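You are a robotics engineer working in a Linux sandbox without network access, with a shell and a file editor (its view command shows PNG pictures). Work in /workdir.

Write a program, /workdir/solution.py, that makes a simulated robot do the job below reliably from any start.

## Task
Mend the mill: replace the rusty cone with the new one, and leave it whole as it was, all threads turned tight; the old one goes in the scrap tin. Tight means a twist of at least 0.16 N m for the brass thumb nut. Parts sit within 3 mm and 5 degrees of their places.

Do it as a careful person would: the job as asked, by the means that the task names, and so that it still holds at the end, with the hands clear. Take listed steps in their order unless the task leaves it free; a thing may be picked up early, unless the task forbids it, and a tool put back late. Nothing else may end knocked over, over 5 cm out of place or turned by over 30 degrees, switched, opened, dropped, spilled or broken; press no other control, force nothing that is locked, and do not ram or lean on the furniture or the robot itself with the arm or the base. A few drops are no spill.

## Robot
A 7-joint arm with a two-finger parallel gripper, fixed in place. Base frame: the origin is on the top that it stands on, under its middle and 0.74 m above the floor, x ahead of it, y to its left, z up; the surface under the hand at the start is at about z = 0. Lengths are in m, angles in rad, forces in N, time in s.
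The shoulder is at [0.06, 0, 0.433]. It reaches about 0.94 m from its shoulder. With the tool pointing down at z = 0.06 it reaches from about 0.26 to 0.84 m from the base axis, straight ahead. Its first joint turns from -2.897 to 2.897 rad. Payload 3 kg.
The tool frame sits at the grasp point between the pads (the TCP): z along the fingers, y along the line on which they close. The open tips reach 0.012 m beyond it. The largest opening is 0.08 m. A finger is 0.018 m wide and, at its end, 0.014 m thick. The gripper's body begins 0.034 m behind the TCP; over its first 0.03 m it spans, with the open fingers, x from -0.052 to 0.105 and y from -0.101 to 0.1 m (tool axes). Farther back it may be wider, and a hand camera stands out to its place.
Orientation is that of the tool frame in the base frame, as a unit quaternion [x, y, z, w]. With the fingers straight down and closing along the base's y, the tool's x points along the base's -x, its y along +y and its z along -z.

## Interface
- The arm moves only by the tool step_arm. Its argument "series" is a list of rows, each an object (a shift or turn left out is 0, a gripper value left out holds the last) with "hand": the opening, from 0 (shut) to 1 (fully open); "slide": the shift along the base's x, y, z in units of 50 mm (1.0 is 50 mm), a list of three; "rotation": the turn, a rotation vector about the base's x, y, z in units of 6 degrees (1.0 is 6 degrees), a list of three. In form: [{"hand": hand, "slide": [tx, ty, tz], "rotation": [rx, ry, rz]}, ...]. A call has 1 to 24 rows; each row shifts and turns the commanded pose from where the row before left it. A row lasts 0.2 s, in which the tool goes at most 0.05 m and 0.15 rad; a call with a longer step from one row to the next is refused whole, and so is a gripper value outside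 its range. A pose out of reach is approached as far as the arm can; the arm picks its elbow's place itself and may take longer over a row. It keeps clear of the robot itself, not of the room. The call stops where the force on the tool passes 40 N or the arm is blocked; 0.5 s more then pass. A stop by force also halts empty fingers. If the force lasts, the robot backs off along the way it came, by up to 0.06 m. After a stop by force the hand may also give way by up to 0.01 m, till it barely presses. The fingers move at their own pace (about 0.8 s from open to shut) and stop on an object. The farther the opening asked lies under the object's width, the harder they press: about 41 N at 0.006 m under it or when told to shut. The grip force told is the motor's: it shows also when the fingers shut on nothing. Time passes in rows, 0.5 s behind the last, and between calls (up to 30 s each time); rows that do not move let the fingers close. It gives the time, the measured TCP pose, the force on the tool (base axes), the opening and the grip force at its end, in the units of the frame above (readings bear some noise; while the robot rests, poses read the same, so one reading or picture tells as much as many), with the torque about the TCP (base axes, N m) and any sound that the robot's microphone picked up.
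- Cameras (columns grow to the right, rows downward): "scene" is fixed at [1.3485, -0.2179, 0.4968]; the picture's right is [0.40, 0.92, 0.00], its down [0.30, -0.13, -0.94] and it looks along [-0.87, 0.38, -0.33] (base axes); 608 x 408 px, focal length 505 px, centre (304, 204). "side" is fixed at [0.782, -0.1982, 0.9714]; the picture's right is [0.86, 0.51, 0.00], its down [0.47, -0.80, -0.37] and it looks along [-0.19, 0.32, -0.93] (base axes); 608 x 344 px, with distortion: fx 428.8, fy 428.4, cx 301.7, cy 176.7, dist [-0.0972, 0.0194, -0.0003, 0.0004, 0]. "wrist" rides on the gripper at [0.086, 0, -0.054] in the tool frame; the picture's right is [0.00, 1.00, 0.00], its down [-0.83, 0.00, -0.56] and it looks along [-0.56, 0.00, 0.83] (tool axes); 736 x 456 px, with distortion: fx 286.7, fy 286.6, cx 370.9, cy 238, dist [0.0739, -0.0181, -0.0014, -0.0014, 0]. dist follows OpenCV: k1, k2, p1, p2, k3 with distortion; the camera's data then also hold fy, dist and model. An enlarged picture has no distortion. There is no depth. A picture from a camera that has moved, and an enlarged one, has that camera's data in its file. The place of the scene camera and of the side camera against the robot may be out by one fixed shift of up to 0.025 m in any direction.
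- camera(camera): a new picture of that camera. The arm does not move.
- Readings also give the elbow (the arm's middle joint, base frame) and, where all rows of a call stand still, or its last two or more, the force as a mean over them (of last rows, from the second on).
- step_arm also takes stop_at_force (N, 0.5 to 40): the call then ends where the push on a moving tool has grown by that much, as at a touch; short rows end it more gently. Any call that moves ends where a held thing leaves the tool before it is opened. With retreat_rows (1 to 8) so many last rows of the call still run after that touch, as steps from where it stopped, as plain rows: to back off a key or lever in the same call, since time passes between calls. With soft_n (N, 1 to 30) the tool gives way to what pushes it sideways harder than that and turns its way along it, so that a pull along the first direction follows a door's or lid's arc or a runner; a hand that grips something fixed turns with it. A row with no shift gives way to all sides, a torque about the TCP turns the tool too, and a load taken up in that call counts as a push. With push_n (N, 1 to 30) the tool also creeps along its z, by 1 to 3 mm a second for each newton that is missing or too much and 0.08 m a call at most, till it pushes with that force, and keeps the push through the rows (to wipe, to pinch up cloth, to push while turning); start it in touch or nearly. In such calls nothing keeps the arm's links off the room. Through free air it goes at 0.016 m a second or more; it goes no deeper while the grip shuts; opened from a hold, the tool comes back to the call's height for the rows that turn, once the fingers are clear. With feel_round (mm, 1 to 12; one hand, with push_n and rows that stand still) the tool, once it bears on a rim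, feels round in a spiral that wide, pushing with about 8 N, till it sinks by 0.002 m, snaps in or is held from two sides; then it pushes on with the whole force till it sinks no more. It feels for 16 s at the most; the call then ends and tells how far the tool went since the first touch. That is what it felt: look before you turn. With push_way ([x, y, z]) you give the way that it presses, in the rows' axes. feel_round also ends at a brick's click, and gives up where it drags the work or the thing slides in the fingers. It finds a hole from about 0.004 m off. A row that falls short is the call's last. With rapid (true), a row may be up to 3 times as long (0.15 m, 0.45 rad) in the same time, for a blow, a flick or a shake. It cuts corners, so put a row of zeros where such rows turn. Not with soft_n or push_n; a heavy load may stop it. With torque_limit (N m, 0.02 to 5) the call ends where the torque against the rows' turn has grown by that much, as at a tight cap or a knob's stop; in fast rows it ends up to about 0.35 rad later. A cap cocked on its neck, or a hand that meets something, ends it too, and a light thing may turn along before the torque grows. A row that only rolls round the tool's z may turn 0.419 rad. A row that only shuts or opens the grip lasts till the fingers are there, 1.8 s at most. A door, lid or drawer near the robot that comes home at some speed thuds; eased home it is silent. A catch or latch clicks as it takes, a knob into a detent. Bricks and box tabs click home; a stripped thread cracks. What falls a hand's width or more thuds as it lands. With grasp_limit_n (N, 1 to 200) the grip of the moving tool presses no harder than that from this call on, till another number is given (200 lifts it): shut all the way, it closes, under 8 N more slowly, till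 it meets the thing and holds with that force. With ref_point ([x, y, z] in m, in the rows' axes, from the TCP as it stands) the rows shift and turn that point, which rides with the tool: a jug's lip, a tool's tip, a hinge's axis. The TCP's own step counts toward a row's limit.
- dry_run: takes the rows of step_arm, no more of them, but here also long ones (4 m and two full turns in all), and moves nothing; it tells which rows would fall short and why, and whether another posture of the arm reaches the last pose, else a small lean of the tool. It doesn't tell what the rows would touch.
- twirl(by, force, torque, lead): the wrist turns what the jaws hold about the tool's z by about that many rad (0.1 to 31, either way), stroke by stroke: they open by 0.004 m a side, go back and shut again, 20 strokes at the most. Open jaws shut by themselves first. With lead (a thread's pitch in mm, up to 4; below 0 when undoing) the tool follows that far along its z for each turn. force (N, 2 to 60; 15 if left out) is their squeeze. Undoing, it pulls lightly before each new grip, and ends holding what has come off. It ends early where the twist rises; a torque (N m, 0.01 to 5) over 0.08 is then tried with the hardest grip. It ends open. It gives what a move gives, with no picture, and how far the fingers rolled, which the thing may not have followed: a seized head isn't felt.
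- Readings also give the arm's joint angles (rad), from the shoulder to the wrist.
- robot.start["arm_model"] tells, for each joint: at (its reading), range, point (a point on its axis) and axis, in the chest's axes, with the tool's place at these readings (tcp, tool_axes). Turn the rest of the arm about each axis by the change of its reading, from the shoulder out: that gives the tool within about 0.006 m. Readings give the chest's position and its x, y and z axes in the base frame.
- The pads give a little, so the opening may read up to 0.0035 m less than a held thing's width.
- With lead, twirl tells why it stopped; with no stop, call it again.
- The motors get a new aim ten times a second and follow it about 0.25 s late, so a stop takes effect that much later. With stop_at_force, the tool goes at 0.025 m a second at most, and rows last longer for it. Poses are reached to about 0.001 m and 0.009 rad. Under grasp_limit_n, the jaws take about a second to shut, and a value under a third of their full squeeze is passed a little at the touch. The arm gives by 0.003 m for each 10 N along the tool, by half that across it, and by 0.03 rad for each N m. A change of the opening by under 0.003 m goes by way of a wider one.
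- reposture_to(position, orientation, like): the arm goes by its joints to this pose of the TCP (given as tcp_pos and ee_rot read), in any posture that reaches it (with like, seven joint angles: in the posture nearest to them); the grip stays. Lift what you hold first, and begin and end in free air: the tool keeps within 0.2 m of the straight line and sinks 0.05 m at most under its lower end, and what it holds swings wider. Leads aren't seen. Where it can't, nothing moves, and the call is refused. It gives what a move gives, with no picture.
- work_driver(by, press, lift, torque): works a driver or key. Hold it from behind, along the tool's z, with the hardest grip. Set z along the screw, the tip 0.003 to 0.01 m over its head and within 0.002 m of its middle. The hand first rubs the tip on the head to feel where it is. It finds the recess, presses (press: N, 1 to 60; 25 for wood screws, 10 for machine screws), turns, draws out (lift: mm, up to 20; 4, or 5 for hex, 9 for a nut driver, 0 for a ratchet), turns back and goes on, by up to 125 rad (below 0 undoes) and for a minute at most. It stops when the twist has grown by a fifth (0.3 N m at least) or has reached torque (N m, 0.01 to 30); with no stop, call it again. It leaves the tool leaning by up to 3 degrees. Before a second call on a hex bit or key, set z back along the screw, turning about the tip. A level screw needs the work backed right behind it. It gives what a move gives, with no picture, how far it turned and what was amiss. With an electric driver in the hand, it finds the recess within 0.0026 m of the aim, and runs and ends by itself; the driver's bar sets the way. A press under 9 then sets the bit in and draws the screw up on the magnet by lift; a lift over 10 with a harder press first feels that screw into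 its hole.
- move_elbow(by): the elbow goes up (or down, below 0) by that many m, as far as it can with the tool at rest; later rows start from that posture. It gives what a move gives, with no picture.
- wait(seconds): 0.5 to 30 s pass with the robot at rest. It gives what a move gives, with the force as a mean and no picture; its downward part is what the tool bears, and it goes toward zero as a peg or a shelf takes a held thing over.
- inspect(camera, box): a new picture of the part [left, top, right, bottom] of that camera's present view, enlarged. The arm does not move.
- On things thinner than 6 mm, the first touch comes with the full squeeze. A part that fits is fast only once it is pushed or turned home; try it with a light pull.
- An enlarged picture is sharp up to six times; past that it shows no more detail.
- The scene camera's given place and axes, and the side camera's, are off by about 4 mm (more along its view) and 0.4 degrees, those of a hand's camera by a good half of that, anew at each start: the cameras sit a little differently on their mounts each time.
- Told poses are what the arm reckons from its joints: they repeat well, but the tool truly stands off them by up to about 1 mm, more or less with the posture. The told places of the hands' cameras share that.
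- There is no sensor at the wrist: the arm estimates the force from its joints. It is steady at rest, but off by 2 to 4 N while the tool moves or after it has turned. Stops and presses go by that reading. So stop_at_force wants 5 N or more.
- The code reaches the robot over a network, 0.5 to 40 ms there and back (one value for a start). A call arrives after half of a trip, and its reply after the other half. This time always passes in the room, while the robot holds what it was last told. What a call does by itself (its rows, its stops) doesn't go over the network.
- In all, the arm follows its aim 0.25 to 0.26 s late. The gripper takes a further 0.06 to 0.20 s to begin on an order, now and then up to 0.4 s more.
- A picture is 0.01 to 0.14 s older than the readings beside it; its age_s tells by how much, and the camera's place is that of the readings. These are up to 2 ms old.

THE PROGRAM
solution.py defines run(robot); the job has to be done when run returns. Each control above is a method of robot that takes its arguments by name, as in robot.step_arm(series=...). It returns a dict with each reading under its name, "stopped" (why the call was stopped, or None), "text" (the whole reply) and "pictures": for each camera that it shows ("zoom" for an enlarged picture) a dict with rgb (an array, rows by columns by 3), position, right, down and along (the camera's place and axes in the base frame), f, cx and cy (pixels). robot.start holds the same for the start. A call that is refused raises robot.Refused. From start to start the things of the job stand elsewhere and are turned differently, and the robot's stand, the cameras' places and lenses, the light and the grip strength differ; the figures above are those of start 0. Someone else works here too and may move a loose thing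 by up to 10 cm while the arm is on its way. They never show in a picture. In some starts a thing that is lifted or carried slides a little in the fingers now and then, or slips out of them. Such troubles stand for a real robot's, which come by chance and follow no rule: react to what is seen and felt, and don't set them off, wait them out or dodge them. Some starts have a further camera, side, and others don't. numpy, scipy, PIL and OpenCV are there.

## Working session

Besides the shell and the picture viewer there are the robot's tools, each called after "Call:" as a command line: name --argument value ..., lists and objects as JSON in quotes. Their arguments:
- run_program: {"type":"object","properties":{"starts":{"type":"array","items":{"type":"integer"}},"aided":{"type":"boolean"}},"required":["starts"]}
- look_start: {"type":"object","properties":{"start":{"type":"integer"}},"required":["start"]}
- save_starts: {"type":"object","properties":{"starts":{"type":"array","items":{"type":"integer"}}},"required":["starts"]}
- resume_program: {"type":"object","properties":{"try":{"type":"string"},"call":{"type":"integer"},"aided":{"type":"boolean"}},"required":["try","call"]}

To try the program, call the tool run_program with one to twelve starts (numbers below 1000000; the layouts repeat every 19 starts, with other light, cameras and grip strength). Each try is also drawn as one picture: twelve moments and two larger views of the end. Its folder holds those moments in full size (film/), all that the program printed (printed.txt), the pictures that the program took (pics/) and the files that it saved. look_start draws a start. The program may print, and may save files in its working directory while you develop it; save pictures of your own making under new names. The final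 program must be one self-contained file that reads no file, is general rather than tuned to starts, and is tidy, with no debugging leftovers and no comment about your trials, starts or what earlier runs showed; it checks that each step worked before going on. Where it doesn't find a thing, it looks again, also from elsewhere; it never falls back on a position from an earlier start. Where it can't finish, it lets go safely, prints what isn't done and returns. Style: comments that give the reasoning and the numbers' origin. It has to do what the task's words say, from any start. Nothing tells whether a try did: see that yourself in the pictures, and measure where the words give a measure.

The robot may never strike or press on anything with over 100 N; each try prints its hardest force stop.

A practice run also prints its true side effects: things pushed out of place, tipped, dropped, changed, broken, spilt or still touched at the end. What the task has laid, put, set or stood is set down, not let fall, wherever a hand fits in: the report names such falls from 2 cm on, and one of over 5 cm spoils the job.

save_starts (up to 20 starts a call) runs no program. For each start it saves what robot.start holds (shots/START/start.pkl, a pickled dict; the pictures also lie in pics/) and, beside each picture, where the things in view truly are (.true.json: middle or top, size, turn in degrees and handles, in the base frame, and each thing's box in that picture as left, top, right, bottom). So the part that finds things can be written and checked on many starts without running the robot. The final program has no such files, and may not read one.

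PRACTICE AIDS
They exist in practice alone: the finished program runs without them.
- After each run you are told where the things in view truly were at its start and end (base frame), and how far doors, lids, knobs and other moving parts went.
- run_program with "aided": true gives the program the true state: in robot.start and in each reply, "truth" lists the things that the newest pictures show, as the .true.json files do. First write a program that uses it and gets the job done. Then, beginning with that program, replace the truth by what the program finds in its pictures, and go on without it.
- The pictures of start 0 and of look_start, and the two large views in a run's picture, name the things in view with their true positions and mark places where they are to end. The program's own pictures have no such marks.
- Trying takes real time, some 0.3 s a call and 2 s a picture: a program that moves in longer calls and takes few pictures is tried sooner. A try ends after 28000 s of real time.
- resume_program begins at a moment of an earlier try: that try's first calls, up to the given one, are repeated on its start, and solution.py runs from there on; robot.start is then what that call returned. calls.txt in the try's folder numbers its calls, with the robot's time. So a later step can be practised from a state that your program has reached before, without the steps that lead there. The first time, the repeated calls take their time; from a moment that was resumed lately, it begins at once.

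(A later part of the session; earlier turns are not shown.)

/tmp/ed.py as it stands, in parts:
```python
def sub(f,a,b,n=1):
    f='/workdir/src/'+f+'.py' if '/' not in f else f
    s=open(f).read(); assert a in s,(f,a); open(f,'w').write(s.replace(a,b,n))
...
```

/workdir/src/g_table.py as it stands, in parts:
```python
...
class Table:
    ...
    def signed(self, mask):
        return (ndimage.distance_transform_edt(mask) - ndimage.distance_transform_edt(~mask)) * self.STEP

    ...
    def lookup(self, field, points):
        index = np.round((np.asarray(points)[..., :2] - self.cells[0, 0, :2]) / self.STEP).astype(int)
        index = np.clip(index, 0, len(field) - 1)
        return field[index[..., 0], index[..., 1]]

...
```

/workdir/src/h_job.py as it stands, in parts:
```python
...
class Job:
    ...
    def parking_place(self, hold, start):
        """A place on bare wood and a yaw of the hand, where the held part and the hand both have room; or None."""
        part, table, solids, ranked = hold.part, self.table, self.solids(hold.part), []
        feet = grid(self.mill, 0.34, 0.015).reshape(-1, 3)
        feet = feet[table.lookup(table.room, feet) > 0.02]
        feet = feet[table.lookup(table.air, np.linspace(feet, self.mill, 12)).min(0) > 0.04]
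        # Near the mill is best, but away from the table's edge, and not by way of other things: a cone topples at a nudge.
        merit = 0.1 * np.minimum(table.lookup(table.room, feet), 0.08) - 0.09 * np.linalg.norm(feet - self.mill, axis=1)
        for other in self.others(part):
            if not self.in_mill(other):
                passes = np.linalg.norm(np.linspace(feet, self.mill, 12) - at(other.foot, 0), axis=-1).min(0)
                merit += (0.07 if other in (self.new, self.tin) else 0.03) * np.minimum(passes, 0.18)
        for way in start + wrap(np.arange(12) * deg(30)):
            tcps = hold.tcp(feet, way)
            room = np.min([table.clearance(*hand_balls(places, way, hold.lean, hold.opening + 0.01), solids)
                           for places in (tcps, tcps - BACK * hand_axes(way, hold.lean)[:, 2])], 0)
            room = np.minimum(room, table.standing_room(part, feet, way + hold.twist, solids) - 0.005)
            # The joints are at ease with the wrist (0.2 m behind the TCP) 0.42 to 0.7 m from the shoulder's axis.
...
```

```bash
cd /workdir && cp -r src bak/src6 && cat /tmp/v18.py && cat /tmp/v14.py && cat dev/dbg.py dev/rec.py dev/tail.py
```

```text
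exec(open('/tmp/v9.py').read().split("def plan")[0])
def plan(run):
    j=job_of(run); s='%2d'%(num(run)%19); out=[]; edge=-j.table.signed(j.table.floor); j.table.inland=edge
    im=np.zeros(j.table.bare.shape+(3,),np.uint8); im[j.table.floor]=(40,40,140); im[j.table.top]=(90,90,90); im[j.table.bare]=(120,200,220); im=cv2.resize(im,None,fx=2,fy=2,interpolation=0)
    px=lambda p:tuple(np.round(((p[:2]-j.mill[:2])/0.005+110.5)*2).astype(int)[::-1].tolist())
    for p in j.parts[:4]:
        h=Hold(p,p.grip.lean); S=j.solids(p,False)
        y=j.way_to_grip(h,p.foot,p.yaw,S) if p is not j.nut else j.kin.bearing(j.mill)-ROLLS[2]
        h.twist=p.twist=wrap(p.yaw-y); p.foot=None; pl=j.parking_place(h,y)
        if not pl: s+=' | NO PARK '+p.name; out.append((0,0)); continue
        p.foot,p.yaw=pl[0],pl[1]+h.twist; e=j.table.lookup(edge,pl[0]); out.append((e,np.linalg.norm(pl[0]-j.mill)))
        s+=' | %s d%3.0f e%3.0f t%4.0f'%(p.name[:3],1e3*out[-1][1],1e3*e,np.degrees(pl[1]-y))
    j.rusty.foot=None
    for p,c in zip(j.parts,[(0,160,255),(0,0,0),(255,0,0),(0,110,200),0,(160,160,160),(70,70,70),(30,60,130)]):
        if p.foot is not None:
            for hl in p.hulls(): cv2.fillConvexPoly(im,cv2.convexHull(np.array([px(q) for q in hl])),c)
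    cv2.circle(im,px(j.kin.shoulder),14,(0,255,0),2)
    im=cv2.warpAffine(im,cv2.getRotationMatrix2D((221,221),-np.degrees(j.mill_yaw)+90,1),(442,442))[90:350,20:400]; cv2.putText(im,s[:2],(5,20),0,0.7,(0,255,255),2)
    return s,out,im
if __name__=='__main__':
    from multiprocessing import Pool
    R=Pool(2).map(plan,runs(),1)
    for s,_,_ in R:
        if len(sys.argv)>1 or 'NO' in s: print(s)
    print('mean edge, dist',np.round(np.mean([r[1] for r in R],0).T,3).tolist())
    I=[r[2] for r in R]+[R[0][2]*0]; cv2.imwrite('/tmp/o.png',np.vstack([np.hstack(I[i*4:i*4+4]) for i in range(5)]))
import sys; sys.path.insert(0,'/tmp')
from v9 import *
def load(f):
    T,parts,name,foot,A,run=pickle.load(open(f,'rb')); j=job_of(run)
    for q,(a,b) in zip(j.parts,parts): q.foot,q.yaw=a,b
    return j,[p for p in j.parts if p.name==name][0],foot,A
def why(j,hold,foot,yaw,solids):
    tcp=hold.tcp(foot,yaw); ps=[j.kin.posture(at(tcp,z),yaw,hold.lean) for z in (tcp[2],TALL)]
    if headroom(tcp[2],hold.lean)<0: return 'head'
    if ps[0] is None: return 'q0'
    if ps[1] is None: return 'q1'
    hand,fore=hand_balls(tcp,yaw,hold.lean,hold.opening),j.kin.forearm(ps[0])
    if np.any(fore[0][:,2]<fore[1]+0.01): return 'foretable'
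    for n,b in (('hand',hand),('fore',fore)):
        if j.table.clearance(*b,[],0.4)<0: return n+'-air'
        for p in j.others(hold.part):
            if j.table.clearance(*b,p.placed(),0.4)<0: return n+'-'+p.name
    return 'ok'
if __name__=='__main__':
  from collections import Counter
  for f in sys.argv[1:]:
    j,p,foot,A=load(f); C=Counter(); old=Job.judge
    def jj(self,hold,foot,yaw,solids): C[why(self,hold,foot,yaw,solids)]+=1; return old(self,hold,foot,yaw,solids)
    Job.judge=jj; R=j.rescues(p,foot,A); print(f,'rel',np.round((foot-j.mill)@turn(UP*j.body.yaw),3)[:2],dict(C),len(R)); C.clear()
    Job.judge=old; tried=[]
    for yaw,first,then in R:
        if len(tried)==8 or any(abs(then.lean-l)<deg(8) and abs(yaw-w)<0.1 for w,l in tried): continue
        tried.append((yaw,then.lean)); print('   ',np.round(np.degrees([yaw,first.lean,then.lean])),round(then.grip[2],3),bool(j.parking_place(then,yaw)))
    Job.judge=jj; s=next(j.shoves(p,foot+p.shape.points@A.T),None); Job.judge=old; print('    shove',s is not None,dict(C))


import pickle, time, traceback
np.set_printoptions(precision=4, suppress=True, linewidth=170)
_log = open('log.txt', 'w')
def log(*a):
    print(*a, file=_log, flush=True)
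TRUTH = {}
def note(reply):
    for t in reply.get('truth', []): TRUTH[t['name']] = t
def tr(arm, *names):
    for t in arm.reply.get('truth', []):
        if any(n in t['name'] for n in names): log('   TRUE', t['name'], t.get('centre'), t['yaw'], t.get('tilt'), t.get('foot_top_z'))
def tru(arm, name):
    return TRUTH.get(name)
def st(arm, tag=''):
    r = arm.reply
    log('%-10s' % tag, arm.p, 'yaw %.1f' % np.degrees(arm.yaw), 'F', r['ft_force'], 'gap', r['finger_gap'], 'q', np.round(arm.q, 1), 't', r['clock'], (r['stopped'] or '')[:60])
_old_read = Arm.read
_seen = {}
def _read(self, reply):
    _old_read(self, reply); note(reply)
    if reply.get('stopped') and 'changed by' not in reply['stopped'] and 'torque' not in reply['stopped'] and 'it sank' not in reply['stopped']:
        log('   STOP', reply['stopped'][:150], '| tcp', self.p, 't', reply['clock'], 'gap', self.gap, 'in', ' '.join(f.name for f in traceback.extract_stack()[-8:-1]))
    h = str(getattr(self.holding, 'name', self.holding))
    for t in reply.get('truth', []):
        if 'centre' not in t and 'top' not in t: continue
        c = np.array(t.get('centre', t.get('top'))); n = t['name']; yaw = t['yaw']; tilt = t.get('tilt', 0)
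        held = bool(self.holding) and n.endswith(h)
        if held:
            c = self.R.T @ (c - self.p); yaw = np.degrees(wrap(deg(yaw) - np.arctan2(-self.R[0, 1], self.R[1, 1])))
        old = _seen.get(n)
        if old is None or old[0] != held:
            _seen[n] = (held, c, yaw, tilt)
            if old is not None: log('   #', n, 'HELD' if held else 'free', np.round(c, 4), 'yaw %.0f tilt %s' % (yaw, tilt), 't', reply['clock'])
        elif np.linalg.norm(c - old[1]) > 0.0022 or (abs(wrap(deg(yaw - old[2]))) > deg(4) and 'nut' not in n) or abs(tilt - old[3]) > 3:
            log('   #', n, 'SLID' if held else 'MOVED', np.round(c, 4), 'by', np.round(c - old[1], 4), 'yaw %.0f tilt %s' % (yaw, tilt), 't', reply['clock'], 'tcp', self.p, 'gap', self.gap)
            _seen[n] = (held, c, yaw, tilt)
    return reply
Arm.read = _read


# records every check / slide with the truth
REC = []
NAMES = {'nut': 'brass thumb nut', 'crank': 'mill crank', 'lid': 'hopper lid', 'hopper': 'brass hopper', 'rusty cone': 'rusty cone', 'new cone': 'new cone', 'tin': 'scrap'}
_develop = Eyes.develop
def _dev(self, data):
    self.last = data; return _develop(self, data)
Eyes.develop = _dev
class _R:
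    def __init__(self, r): self.r = r; self.n = 0
    def __getattr__(self, k):
        v = getattr(self.r, k)
        if k in ('camera', 'inspect'):
            def f(**kw):
                r = v(**kw); note(r); self.n += 1; return r
            return f
        return v
def _rec(self, kind, part, **kw):
    d = dict(self.last); d['rgb'] = cv2.imencode('.png', np.asarray(d['rgb']))[1]
    REC.append(dict(kind=kind, name=part.name, data=d, p=self.arm.p, R=self.arm.R, gap=self.arm.gap, error=self.error, offset=self.offset, truth=TRUTH.get(NAMES[part.name]), all=dict(TRUTH), **kw))
    pickle.dump(REC, open('rec.pkl', 'wb'))
def true_foot(part):
    t = TRUTH.get(NAMES[part.name])
    if t is None: return None, None
    c = np.array(t.get('centre', t.get('top')), float); y = deg(t['yaw'])
    if part.name == 'crank': c = c - 0.035 * heading(y)
    return c, y
_check = Eyes.check
def _chk(self, part, span):
    foot, yaw = part.foot, part.yaw
    ok = _check(self, part, span); f, y, share = part.foot, part.yaw, self.share
    _rec(self, 'check', part, foot=foot, yaw=yaw, span=span, out=(f, y, share))
    c, ty = true_foot(part)
    if c is None:
        log('  check', part.name, 'moved', np.round((f - foot)[:2] * 1e3, 1), 'share %.2f' % share); return ok
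    e = (f - c)[:2]; ey = np.degrees(wrap(y - ty, 2 * np.pi / part.turns)) if part.turns else 0
    log('  check', part.name, 'moved', np.round((f - foot)[:2] * 1e3, 1), 'err', np.round(e * 1e3, 1), 'yaw err %.1f share %.2f' % (ey, share))
    return ok
Eyes.check = _chk
def _wrap(name):
    f = getattr(Job, name)
    def g(self, *a, **k):
        r = f(self, *a, **k)
        log(name, *[getattr(v, 'name', '') for v in a], '->', [f[0][:2] for f in r] if isinstance(r, list) else r, 't', self.arm.reply['clock'], 'real %.0f' % (time.time() - _T0)); return r
    setattr(Job, name, g)
_T0 = time.time()
for _n in 'find_mill calibrate survey standing pick rescue shove parking_place set_down tin_place mount unscrew screw_on'.split(): _wrap(_n)
_run0 = run
def run(robot):
    note(robot.start); _run0(_R(robot))
CHEAT = False
_survey = Job.survey
def _sv(self):
    _survey(self); pickle.dump(dict(table=self.table.__dict__, mill=self.mill, yaw=self.mill_yaw, parts=[(p.foot, p.yaw) for p in self.parts]), open('survey.pkl', 'wb'))
Job.survey = _sv

LOC = []
_locate = locate
def locate(pictures, shape, centre, reach, sink):
    t0 = time.time(); r = _locate(pictures, shape, centre, reach, sink)
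    name = [k for k, v in globals().items() if v is shape][0]
    LOC.append(dict(shape=name, centre=centre, reach=reach, out=r, truth=dict(TRUTH), pics=[dict(png=cv2.imencode('.png', np.nan_to_num(p.rgb).astype(np.uint8))[1], mask=np.packbits(np.isnan(p.rgb[..., 0])), **{k: getattr(p, k) for k in ('position', 'axes', 'focal', 'centre', 'dist', 'size')}) for p in pictures]))
    pickle.dump(LOC, open('loc.pkl', 'wb')); log('   locate', name, reach, [round(x[0], 2) for x in r[:3]], 'in %.1f s' % (time.time() - t0)); return r


_run = run
def run(robot):
    t0 = time.time()
    try:
        _run(robot)
    except Exception:
        log(traceback.format_exc()); print('CRASH', traceback.format_exc().strip().split('\n')[-1])
    log('real', time.time() - t0)
```

```bash
cd /workdir && cat /tmp/v13.py && cat dev/e21.py dev/e24.py && cat /tmp/case.sh dev/sum.py
```

```text
import sys; sys.path.insert(0,'/tmp')
from v9 import *
from collections import Counter
POSES={'nut':[(0,90,0),(0,180,0)],'crank':[(90,0,0),(-90,0,0),(0,163,0),(0,0,0)],'lid':[(0,180,0),(0,0,0)],'hopper':[(0,66,0),(0,0,0)],'rusty cone':[(0,96.5,0)]}
def step(j,p,foot,A):
    p.foot,p.yaw=foot,yaw_of(A); pts=foot+p.shape.points@A.T
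    if A[2,2]>0.996 and j.way_to_grip(Hold(p,p.grip.lean),foot,p.yaw,j.solids(p)) is not None: return 'P',foot,A
    tried=[]
    for yaw,first,then in j.rescues(p,foot,A):
        if len(tried)==8 or any(abs(then.lean-l)<deg(8) and abs(yaw-w)<0.1 for w,l in tried): continue
        tried.append((yaw,then.lean)); pl=j.parking_place(then,yaw if then.rights else j.wound(yaw+np.pi/2,foot))
        if pl:
            B=turn(UP*pl[1])@turn([0,then.lean-first.lean,0])@turn(-UP*yaw)@A; t=np.arccos(np.clip(B[2,2],-1,1))
            if then.lean==first.lean and t>p.shape.rights: return 'm',pl[0]+p.shape.resting(B),B
            ax=np.cross(B[:,2],UP); ax/=np.linalg.norm(ax)+1e-9
            if t<p.shape.rights: B=turn(ax*t)@B; return 'u',pl[0],B
            B=turn(ax*(t-np.pi/2))@B; return 's',pl[0]+p.shape.resting(B),B
    s=next(j.shoves(p,pts),None)
    if s is None: return 'X',foot,A
    d=s[0][-1]-s[0][0]; return '>',foot+d*(1-0.01/np.linalg.norm(d)),A
def one(run):
    j=job_of(run); rng=np.random.default_rng(num(run)); out=[]
    for p in j.parts[:5]:
        for tilt in POSES[p.name]:
            while 1:
                A=turn(UP*rng.uniform(0,6.28))@turn(deg(np.array(tilt,float))); c=j.mill+rng.uniform(0.09,0.22)*heading(rng.uniform(0,6.28))
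                foot=c+p.shape.resting(A); pts=foot+p.shape.points@A.T; p.foot=None
                if j.table.lookup(j.table.room,pts).min()>0 and j.table.clearance(pts,0,j.solids(p))>-0.002: break
            res=''
            while len(res)<7 and res[-1:] not in ('P','X'):
                r,foot,A=step(j,p,foot,A); res+=r
            if res[-1]!='P': pickle.dump((j.table.__dict__,[(q.foot,q.yaw) for q in j.parts],p.name,foot,A,run),open('/tmp/x_%s_%d_%d.pkl'%(p.name[:3],tilt[0]+tilt[1],num(run)%19),'wb'))
            out.append((p.name,tilt,res,num(run)%19,np.round(np.linalg.norm((c-j.kin.shoulder)[:2]),2),np.round(j.table.lookup(j.table.air,c),2),np.round(np.linalg.norm(c-j.mill),2)))
        if p is j.rusty: break
        p.foot=j.mill+UP*p.seat; h=Hold(p,p.grip.lean); S=j.solids(p,False)
        y=j.way_to_grip(h,p.foot,j.mill_yaw,S) if p is not j.nut else j.kin.bearing(j.mill)-ROLLS[2]
        h.twist=p.twist=wrap(j.mill_yaw-y); p.foot=None; pl=j.parking_place(h,y); p.foot,p.yaw=pl[0],pl[1]+h.twist
    return out
if __name__=='__main__':
    from multiprocessing import Pool
    os.system('rm -f /tmp/x_*.pkl')
    R=sum(Pool(2).map(one,runs(),1),[])
    for k in dict.fromkeys(r[:2] for r in R):
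        rs=[r for r in R if r[:2]==k]; print(k,dict(Counter(r[2] for r in rs if r[2][-1]=='P')),'|',' '.join('%s:L%d,r%.2f,air%.2f,m%.2f'%r[2:] for r in rs if r[2][-1]!='P'))
    print(np.mean([r[2][-1]=='P' for r in R]))

def drop(j, rng, mode):
    """open the fingers at a chosen moment; raises Dropped"""
    a, h, robot = j.arm, j.hold, j.robot
    foot, yaw = j.parking_place(h, a.yaw)
    if mode == 'way':
        top = max(0.245, SPINDLE_TOP + 0.008 + h.hangs); u = rng.random(); phase = rng.choice(2, p=[.4, .6]) if a.aim[2] > 0.1 else 1
        legs = [(at(a.aim, top), a.yaw, 0.08), (at(h.tcp(foot, yaw), top), yaw, 0.15)]
        for p, y, v in legs[:phase]: a.move(p, y, speed=v)
        p, y, v = legs[phase]
        class Rb:
            Refused = robot.Refused
            def step_arm(self, series, **k):
                n = max(0, min(len(series) - 1, int((0.6 + 0.4 * u if phase == 0 else u) * len(series)))); series = series[:n + 3]
                series[n]['hand'] = min(1, (a.gap + 0.008) / 0.08); return robot.step_arm(series=series, **k)
        a.robot = Rb(); a.holding = None
        a.line(p, y, speed=v); a.robot = robot; a.sync()
    else:
        if mode == 'tin':
            foot = j.tin.foot + turn(UP * j.tin.yaw) @ (rng.choice([-1, 1]) * (0.064 + rng.uniform(-0.01, 0.02)), rng.uniform(-0.05, 0.05), 0); foot[2] = 0.04
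        elif mode == 'plate':
            foot = j.mill + turn(UP * (j.body.yaw + np.pi / 2 * np.round((np.arctan2(*(foot - j.mill)[1::-1]) - j.body.yaw) / (np.pi / 2)))) @ (0.07 + max(s.radius for s in h.part.solids) * 0.7, rng.uniform(-0.04, 0.04), 0); foot[2] = 0.16
        else:
            foot = at(foot, 0.07)
        j.travel(h.tcp(foot, yaw), yaw, h.lean)
        a.move(h.tcp(foot, yaw), speed=0.1)
        if mode == 'tilt':
            ax = heading(rng.uniform(0, 6.28)); R0 = a.aim_R; n = 6
            a.send([(a.aim, turn(ax * deg(8) * i) @ R0) for i in range(1, n + 1)])
            a.fingers(a.gap + 0.02); a.read(robot.wait(seconds=1))
            a.send([(a.aim + UP * 0.01 * (n - i), turn(ax * deg(8) * i) @ R0) for i in range(n - 1, -1, -1)]); a.sync()
        else:
            a.fingers(a.gap + 0.012)
    a.read(robot.wait(seconds=2)); a.holding = None
    raise Dropped(h.part.name)

def state(j, part):
    j.robot.camera(camera='scene'); j.robot.camera(camera='wrist'); t = TRUTH[NAMES[part.name]]
    return 'at %s tilt %s z %s' % (np.round(t['centre'] - j.mill, 3), t['tilt'], t['foot_top_z'])

PLAN = {'nut': ['way', 'tilt'], 'crank': ['way', 'tilt'], 'lid': ['plate', 'plate', 'tin', 'way'], 'hopper': ['way'], 'rusty cone': ['tilt', 'way'], 'new cone': ['tilt']}
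class Gone(Trouble): pass
def _run0(robot):
    global say
    say = lambda *a: log('SAY', *a)
    j = Job(robot); a = j.arm; rng = np.random.default_rng(int(float(np.asarray(robot.start['pictures']['wrist']['rgb']).sum() % 99973)))
    j.survey(); j.tight = j.height_of(j.nut); j.unscrew(j.tight)
    for part in j.parts[:6]:
        for mode in PLAN[part.name]:
            todo = [mode]; t0 = a.reply['clock']
            def deliver():
                if todo:
                    try: drop(j, rng, todo.pop())
                    except Blocked:
                        log('DROPTEST', part.name, mode, 'skipped')
                    except Dropped:
                        log('DROPTEST', part.name, mode, 'fell', state(j, part))
                        if TRUTH[NAMES[part.name]]['centre'][2] < -0.1: raise Gone()
                        raise
                return j.park()
            try:
                j.carry(part, deliver); a.move(at(a.aim, 0.2), speed=0.1)
                log('DROPTEST', part.name, mode, 'OK  ', state(j, part), 'took %.0f' % (a.reply['clock'] - t0))
            except Trouble as e:
                a.robot = robot; log('DROPTEST', part.name, mode, 'FAIL', repr(e)[:50], state(j, part)); j.stand_clear(); part.foot = None
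                t = TRUTH[NAMES[part.name]]
                if t['centre'][2] > 0.07 or part is j.rusty: return
                if t['centre'][2] > -0.1: part.foot, part.solids = at(t['centre'], 0), [Solid(0, 0, 0.015 if part is j.nut else 0.048, t['foot_top_z'][1])]
                break
        if part is j.rusty and part.foot is not None:
            try: j.scrap()
            except Trouble as e: log('DROPTEST scrap FAIL', repr(e)); return

import glob, re
def state(j, part):
    j.robot.camera(camera='scene'); j.robot.camera(camera='wrist'); t = TRUTH[NAMES[part.name]]
    return 'at %s tilt %s z %s' % (np.round(t['centre'] - j.mill, 3), t['tilt'], t['foot_top_z'])
def restore(robot):
    """the Job as it was at a DROP line with this clock in an earlier run"""
    clock = robot.start['clock']; best = None
    for f in glob.glob('/workdir/runs/0[3-9]*_start*/log.txt'):
        L = open(f).read().split('\n')
        for i, l in enumerate(L):
            m = re.match(r'DROP +\[ *(\S+) +(\S+) +(\S+?) *\].* t ([\d.]+)', l)
            if m and not L[0].startswith('RESUMED'):
                d = abs(float(m[4]) - clock) / 100 + np.linalg.norm(np.array(m.groups()[:3], float) - robot.start['tcp_pos'])
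                if best is None or d < best[0]: best = d, f[:-8], L[:i]
    _, run, L = best; log('RESUMED', run, clock, best[0])
    j = Job(robot); d = pickle.load(open(run + '/survey.pkl', 'rb')); j.mill, j.mill_yaw, j.tight = d['mill'], d['yaw'], 0.1745
    j.table = Table.__new__(Table); j.table.__dict__.update(d['table'])
    for p, (f, y) in zip(j.parts, d['parts']): p.foot, p.yaw = f, y
    r = pickle.load(open(run + '/rec.pkl', 'rb'))[-1]; j.eyes.error = r['error']
    held = None
    for l in L:
        m = re.match(r' +# (.*?) (free|MOVED|HELD) \[ *(\S+) +(\S+) +(\S+?) *\].*?yaw (-?\d+) tilt', l)
        if not m: continue
        p = [p for p in j.parts if NAMES.get(p.name) == m[1]]
        if not p: continue
        p = p[0]; c = np.array(m.groups()[2:5], float); y = deg(float(m[6]))
        if m[2] == 'HELD': held = p; continue
        if p is j.crank: c = c - 0.035 * heading(y)
        p.foot, p.yaw = (None, 0) if c[2] < -0.1 else (j.mill + UP * p.seat, j.mill_yaw) if c[2] > 0.1 else (at(c, 0), y)
    name = [l for l in L if 'fell at' in l]
    if name: held = [p for p in j.parts if name[-1].startswith('DROPTEST ' + p.name)][0]
    held.foot = None
    return j, held
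def _run0(robot):
    j, part = restore(robot); a = j.arm; t0 = a.reply['clock']
    log('DROPTEST', part.name, 'resumed', state(j, part))
    try:
        j.find(part, lambda: j.pick(part, part.grip.lean), a.p)
        j.carry(part, j.park); a.move(at(a.aim, 0.2), speed=0.1)
        log('DROPTEST', part.name, 'OK  ', state(j, part), 'took %.0f' % (a.reply['clock'] - t0))
    except Trouble as e:
        log('DROPTEST', part.name, 'FAIL', repr(e)[:50], state(j, part)); j.stand_clear()
#!/bin/bash
# run start 'pattern' nlines
n=$(grep -n "$3" runs/$1_start$2/log.txt | head -1 | cut -d: -f1); sed -n "$n,$((n+$4))p" runs/$1_start$2/log.txt | sed 's/np.float64//g; s/  */ /g' | grep -v 'best yaw\|locate.* 0.03 ' | cut -c1-${5:-170}
import sys,glob,re
for r in sorted(glob.glob('/workdir/runs/%s_start*'%sys.argv[1]),key=lambda r:int(r.split('start')[-1])):
    L=open(r+'/log.txt').read().split('\n'); pat=sys.argv[2] if len(sys.argv)>2 else 'SLID|MOVED|DROP|CHEAT|Error'
    print('==',r.split('/')[-1],[l for l in L if l.startswith('real')], open(r+'/printed.txt').read().strip().replace('\n',' | ')[:200])
    for l in L:
        if re.search(pat,l) and not ('thumb nut MOVED' in l and ' 0.003]' in l.replace('-0.003',' 0.003') or 'thumb nut MOVED' in l and '0.19' in l): print('  ',re.sub(r' +',' ',l)[:int(sys.argv[3]) if len(sys.argv)>3 else 150])
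```

```bash
cd /workdir && cat /tmp/v9.py /tmp/ed.py && time python /tmp/v18.py
```

```text
import sys; sys.path.insert(0,'/workdir/dev')
from off import *
import time
G=src('a_head','b_arm','c_picture','d_fit','e_parts','f_eyes','g_table','h_job'); G['log']=lambda *a:None; globals().update(G)
def job_of(run):
    d=pickle.load(open(run+'/survey.pkl','rb')); j=Job.__new__(Job); j.kin=Kinematics(start(num(run))); j.parts=make_parts()
    j.nut,j.crank,j.lid,j.hopper,j.rusty,j.new,j.tin,j.body=j.parts; j.mill=d['mill']; j.mill_yaw=d['yaw']; j.table=Table.__new__(Table); j.table.__dict__.update(d['table'])
    j.body.foot,j.body.yaw=j.mill,j.mill_yaw
    for p,(f,y) in zip(j.parts,d['parts']): p.foot,p.yaw=f,y
    for p in j.parts[:5]: p.foot,p.yaw=j.mill+UP*p.seat,j.mill_yaw
    return j
def runs():
    R={}
    for f in sorted(glob.glob('/workdir/runs/0*/survey.pkl')): R[num(f[:-11])%19]=f[:-11]
    return [R[k] for k in sorted(R)]
def plan(run):
    j=job_of(run); s='%2d'%(num(run)%19); t0=time.time()
    for p in j.parts[:4]:
        h=Hold(p,p.grip.lean); S=j.solids(p,False)
        y=j.way_to_grip(h,p.foot,p.yaw,S) if p is not j.nut else j.kin.bearing(j.mill)-ROLLS[2]
        if y is None: s+=' | NO PICK '+p.name; break
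        r=j.judge(h,p.foot,y,S)[0]; h.twist=p.twist=wrap(p.yaw-y); p.foot=None; pl=j.parking_place(h,y)
        if not pl: s+=' | NO PARK '+p.name; break
        r2=j.judge(h,*pl,j.solids(p)); p.foot,p.yaw=pl[0],pl[1]+h.twist
        s+=' | %s %3.0f d%3.0f t%4.0f r%3.0f e%.1f'%(p.name[:3],1e3*min(r,.099),1e3*np.linalg.norm(pl[0]-j.mill),np.degrees(pl[1]-y),1e3*min(r2[0],.099),r2[1])
    s+=' | tin %s'%[int(np.degrees(l)) for l in deg([0,-15,-30]) if j.tin_place(Hold(j.rusty,l))][:1]; j.rusty.foot=j.tin.foot
    for p in (j.new,j.hopper,j.lid,j.crank,j.nut):
        h=Hold(p,p.grip.lean); S=j.solids(p); y=j.way_to_grip(h,p.foot,p.yaw,S)
        s+=' %s'%('NONE' if y is None else '%2.0f'%(1e3*min(j.judge(h,p.foot,y,S)[0],.099))); p.foot=j.mill+UP*p.seat
    return s+' %.0fs'%(time.time()-t0)
if __name__=='__main__':
    from multiprocessing import Pool
    for s in Pool(2).map(plan,runs(),1): print(s)
def sub(f,a,b,n=1):
    f='/workdir/src/'+f+'.py' if '/' not in f else f
    s=open(f).read(); assert a in s,(f,a); open(f,'w').write(s.replace(a,b,n))
def between(f,a,b,new):
    f='/workdir/src/%s.py'%f; s=open(f).read(); i=s.index(a); k=s.index(b,i); open(f,'w').write(s[:i]+new+s[k:])
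mean edge, dist [[0.096, 0.127, 0.154, 0.165], [0.19, 0.21, 0.22, 0.181]]
real	0m36.541s
user	1m8.099s
sys	0m1.046s
```

View /tmp/o.png

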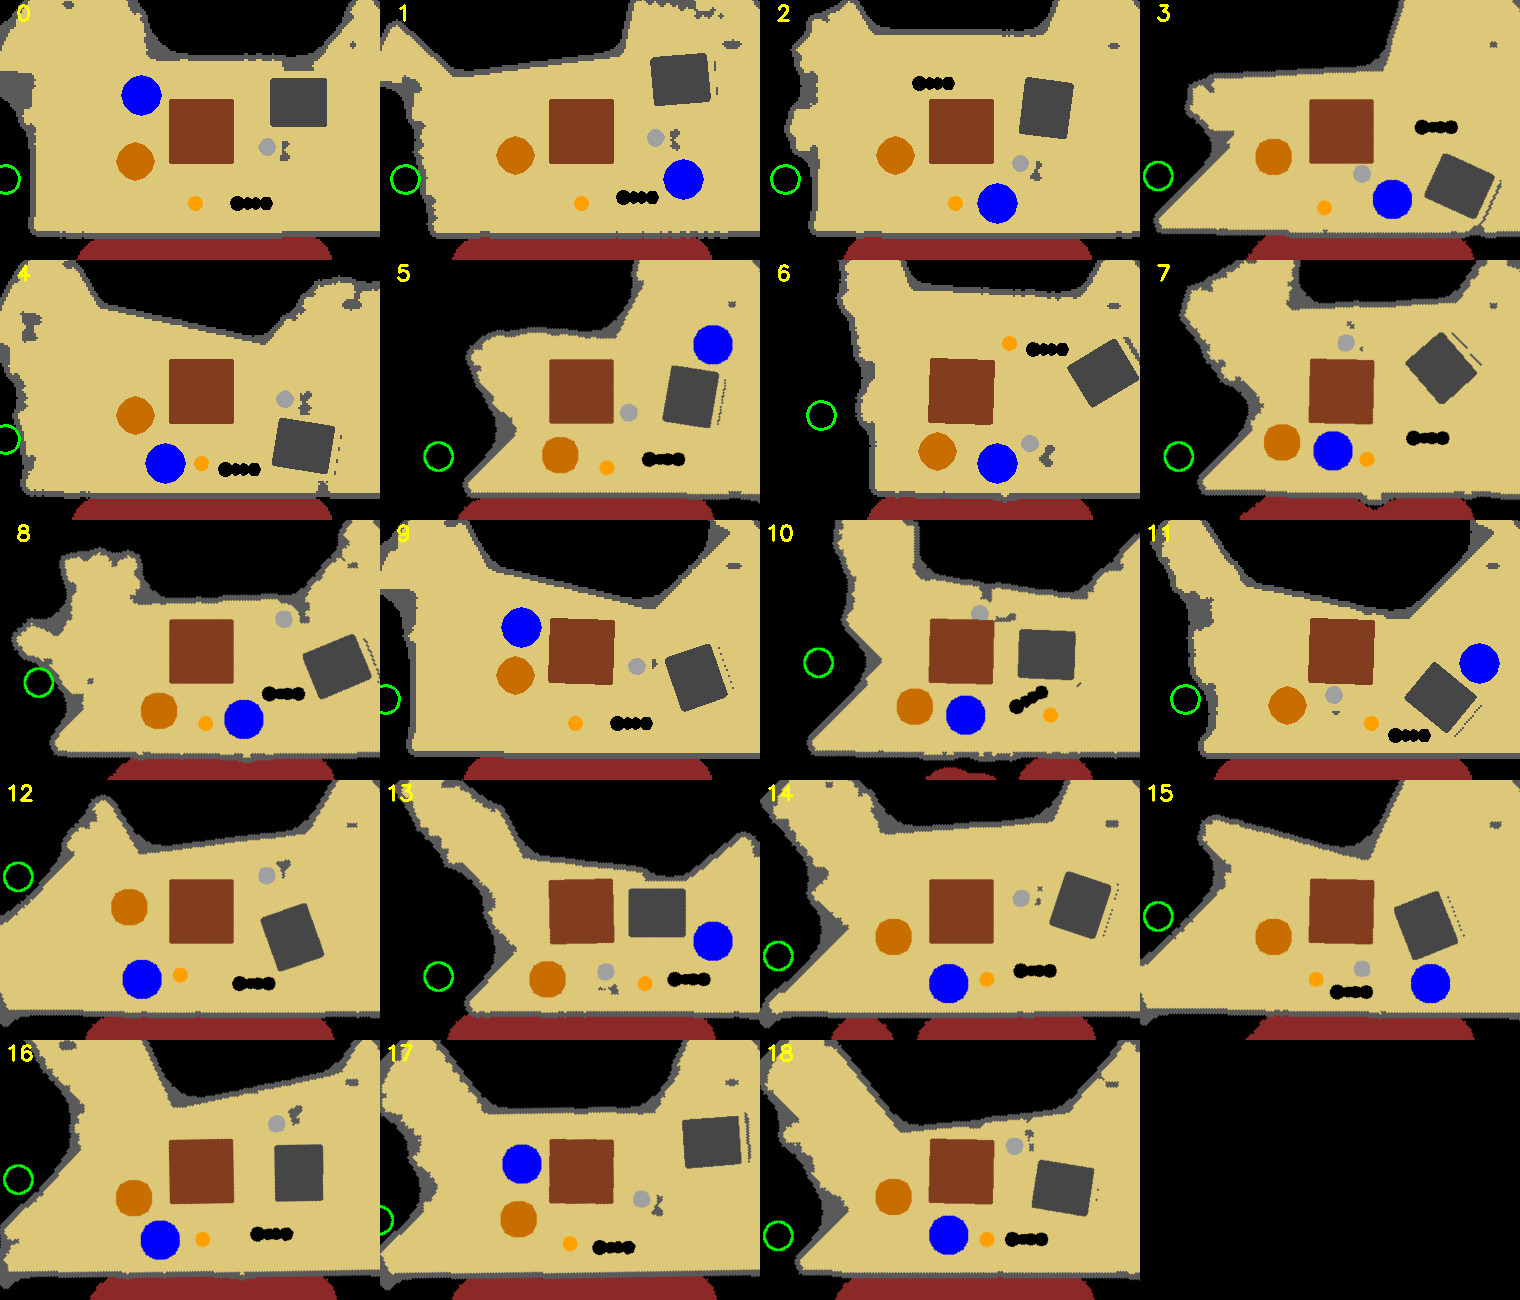

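```bash
cd /workdir && python - <<'E'
import sys; sys.path.insert(0,'/tmp')
from ed import *
sub('h_job',"""        merit = 0.1 * np.minimum(table.lookup(table.room, feet), 0.08) - 0.09 * np.linalg.norm(feet - self.mill, axis=1)
""","""        merit = 0.1 * np.minimum(table.lookup(table.room, feet), 0.08) - 0.09 * np.linalg.norm(feet - self.mill, axis=1)
        merit += 0.12 * np.minimum(-table.lookup(table.signed(table.floor), feet), 0.2)
""")
E
python /tmp/v18.py
```

```text
mean edge, dist [[0.155, 0.175, 0.149, 0.202], [0.183, 0.205, 0.225, 0.177]]
```

View /tmp/o.png

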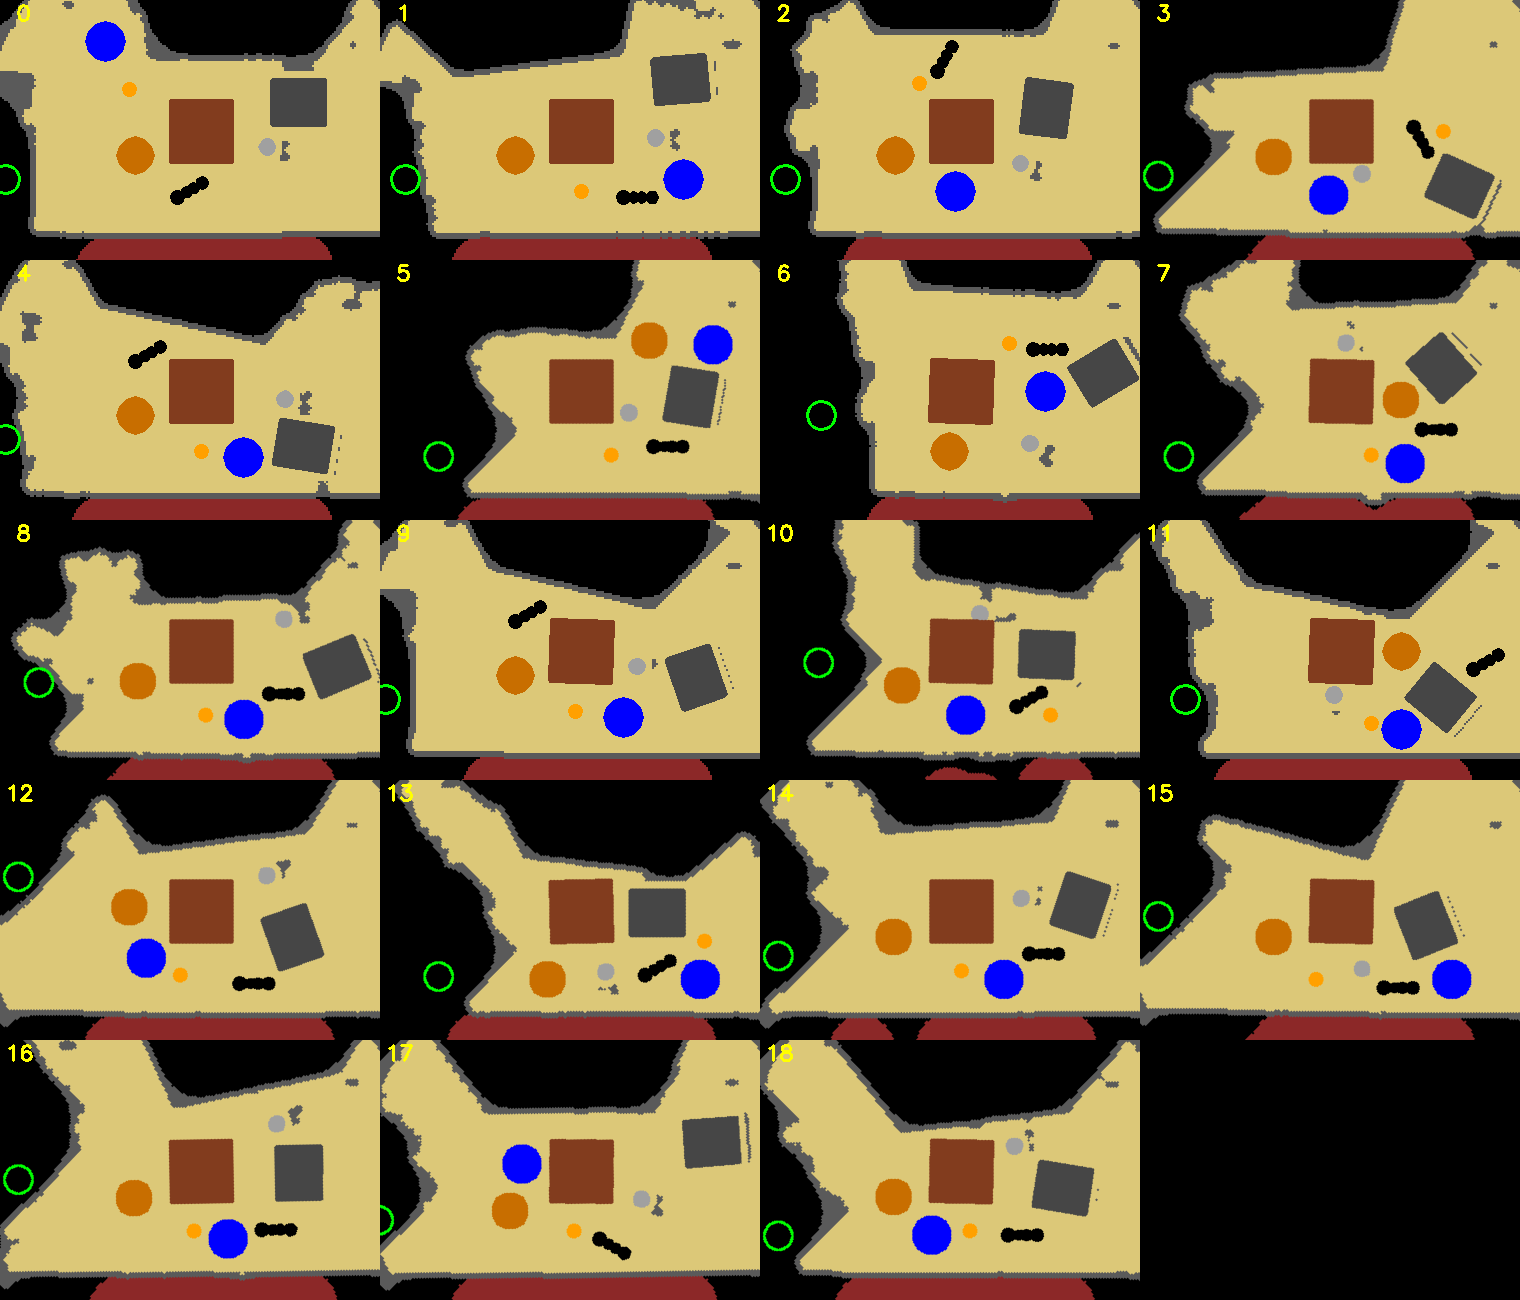

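```bash
cd /workdir && for p in hopper lid nut crank; do echo "== $p"; grep -H "DROPTEST $p way" runs/0*/log.txt | sed 's/runs\///; s/\/log.txt:DROPTEST//; s/  */ /g' | awk '/fell/{printf "%s%s", (n++?"\n":""), $0; next} {printf " => %s", $4}' | sed 's/_start/:/; s/way fell at//; s/ z \[.*\]//' | awk '{print}' | tr '\n' ';' | cut -c1-2600; echo; done
```

```text
== hopper
036:21 hopper  [-0.001 -0.008 0.12 ] tilt 11 => FAIL;036:22 hopper  [ 0.292 0.333 -0.703] tilt 66 => FAIL;036:23 hopper  [-0.001 0. 0.117] tilt 0 => OK;037:24 hopper  [-0. -0.001 0.117] tilt 0;037:26 hopper  [0.001 0. 0.117] tilt 0;037:29 hopper  [-0.128 -0.031 0.024] tilt 0;037:31 hopper  [0.19 0.148 0.028] tilt 0;039:19 hopper  [-0. 0.001 0.117] tilt 0 => OK;039:24 hopper  [ 1.128 -0.983 -0.703] tilt 66 => FAIL => FAIL;039:34 hopper  [-0.006 0.008 0.127] tilt 25 => OK;042:19 hopper  [0.006 0.004 0.12 ] tilt 10 => OK;042:20 hopper  [0.006 0.004 0.12 ] tilt 10 => OK;042:21 hopper  [-0.172 0.317 0.039] tilt 66 => FAIL;042:22 hopper  [-0.005 -0.012 0.17 ] tilt 56 => FAIL;042:23 hopper  [-0.001 0. 0.117] tilt 0 => OK;042:27 hopper  [-0.118 -0.097 0.031] tilt 17 => OK;042:31 hopper  [-0.216 -0.385 0.024] tilt 180 => FAIL;042:33 hopper  [-0.062 -0.139 0.024] tilt 0 => OK;042:36 hopper  [-0.007 -0.012 0.17 ] tilt 56 => FAIL;

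== lid
 => FAIL036:21 lid  [-0.011 -0.133 0.012] tilt 0 => OK;036:22 lid  [0.087 0.18 0.012] tilt 0 => OK;036:23 lid  [ 0.074 -0.218 0.012] tilt 180 => FAIL;037:24 lid  [0.105 0.173 0.012] tilt 180 => FAIL;039:19 lid  [ 0.223 0.128 -0.728] tilt 180 => FAIL;039:24 lid  [-0. -0.002 0.146] tilt 0 => OK;039:29 lid  [-0. -0.001 0.146] tilt 0 => OK;039:34 lid  [-0.001 -0.001 0.146] tilt 0 => OK;042:20 lid  [-0.044 -0.164 0.012] tilt 0 => OK;042:21 lid  [ 0.042 -0.165 0.012] tilt 0 => OK;042:23 lid  [-0.153 0.075 0.012] tilt 0 => OK;042:31 lid  [-0.003 -0.24 0.012] tilt 0 => OK;042:33 lid  [0.195 0.045 0.012] tilt 0 => OK;

== nut
036:20 nut  [-0. 0.001 0.19 ] tilt 0 => OK;036:21 nut  [-0. 0. 0.19] tilt 0 => OK;036:22 nut  [0.088 0.164 0.008] tilt 180 => FAIL;036:23 nut  [-0.001 0. 0.19 ] tilt 0 => OK;037:29 nut  [-0.06 -0.149 0.008] tilt 0;037:30 nut  [ 0.075 -1.845 -0.732] tilt 180;039:19 nut  [-0. -0. 0.19] tilt 0 => OK;039:24 nut  [-0. -0.001 0.19 ] tilt 0 => OK;039:29 nut  [-0.042 -0.069 0.014] tilt 55 => FAIL;039:34 nut  [ 0.077 -0.175 0.008] tilt 0 => OK;042:19 nut  [ 0. -0. 0.19] tilt 0 => OK;042:20 nut  [-0. 0.001 0.19 ] tilt 0 => OK;042:21 nut  [-0.007 -0.086 0.015] tilt 90 => FAIL;042:22 nut  [ 0.09 -0.165 0.008] tilt 0 => OK;042:23 nut  [-0.001 0. 0.19 ] tilt 0 => OK;042:25 nut  [-0. 0. 0.19] tilt 0 => FAIL;042:26 nut  [ 0.003 -0.134 0.015] tilt 90 => OK;042:27 nut  [-0. 0. 0.19] tilt 0 => OK;042:28 nut  [-0.03 0.03 0.151] tilt 180 => FAIL;042:31 nut  [ 0.062 -0.127 0.008] tilt 0 => OK;042:33 nut  [ 0.094 -0.042 0.008] tilt 0 => OK;042:36 nut  [ 0. -0. 0.19] tilt 0 => OK;

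== crank
036:20 crank  [ 0.141 -0.077 0.01 ] tilt 163 => FAIL;036:21 crank  [0.038 0.003 0.179] tilt 16 => OK;036:22 crank  [0.201 0.105 0.014] tilt 90 => FAIL;036:23 crank  [0.032 0.01 0.178] tilt 4 => OK;037:26 crank  [0.026 0.027 0.18 ] tilt 12;037:29 crank  [ 0.116 -0.327 0.014] tilt 90;039:19 crank  [ 0.188 -0.01 0.01 ] tilt 163 => FAIL;039:24 crank  [0.129 0.116 0.014] tilt 90 => FAIL;039:29 crank  [-0.044 -0.184 0.019] tilt 0 => OK;039:34 crank  [0.106 0.202 0.014] tilt 90 => OK;042:19 crank  [0.035 0.003 0.176] tilt 3 => OK;042:20 crank  [ 0.106 -0.153 0.014] tilt 90 => OK;042:21 crank  [0.038 0. 0.18 ] tilt 17 => OK;042:22 crank  [0.025 0.026 0.181] tilt 7 => OK;042:23 crank  [0.037 0. 0.18 ] tilt 18 => OK;042:26 crank  [0.145 0.183 0.012] tilt 164 => FAIL;042:27 crank  [ 0.193 -0.289 0.017] tilt 135 => FAIL;042:31 crank  [ 0.114 -0.082 0.019] tilt 0 => OK;042:33 crank  [0.027 0.027 0.179] tilt 16 => OK;042:36 crank  [0.028 0.027 0.179] tilt 23 => OK;
```

```bash
cd /workdir && sed -i 's/merit += 0.12 \* np.minimum(-table.lookup(table.signed(table.floor), feet), 0.2)/merit += 0.07 * np.minimum(-table.lookup(table.signed(table.floor), feet), 0.2)/' src/h_job.py && python /tmp/v18.py; python /tmp/v14.py /tmp/y_81.pkl
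```

```text
mean edge, dist [[0.129, 0.143, 0.17, 0.184], [0.18, 0.209, 0.22, 0.176]]
/tmp/y_81.pkl rel [0.052 0.123] {'head': 56, 'hand-air': 57, 'q0': 9} 0
    shove False {}
```

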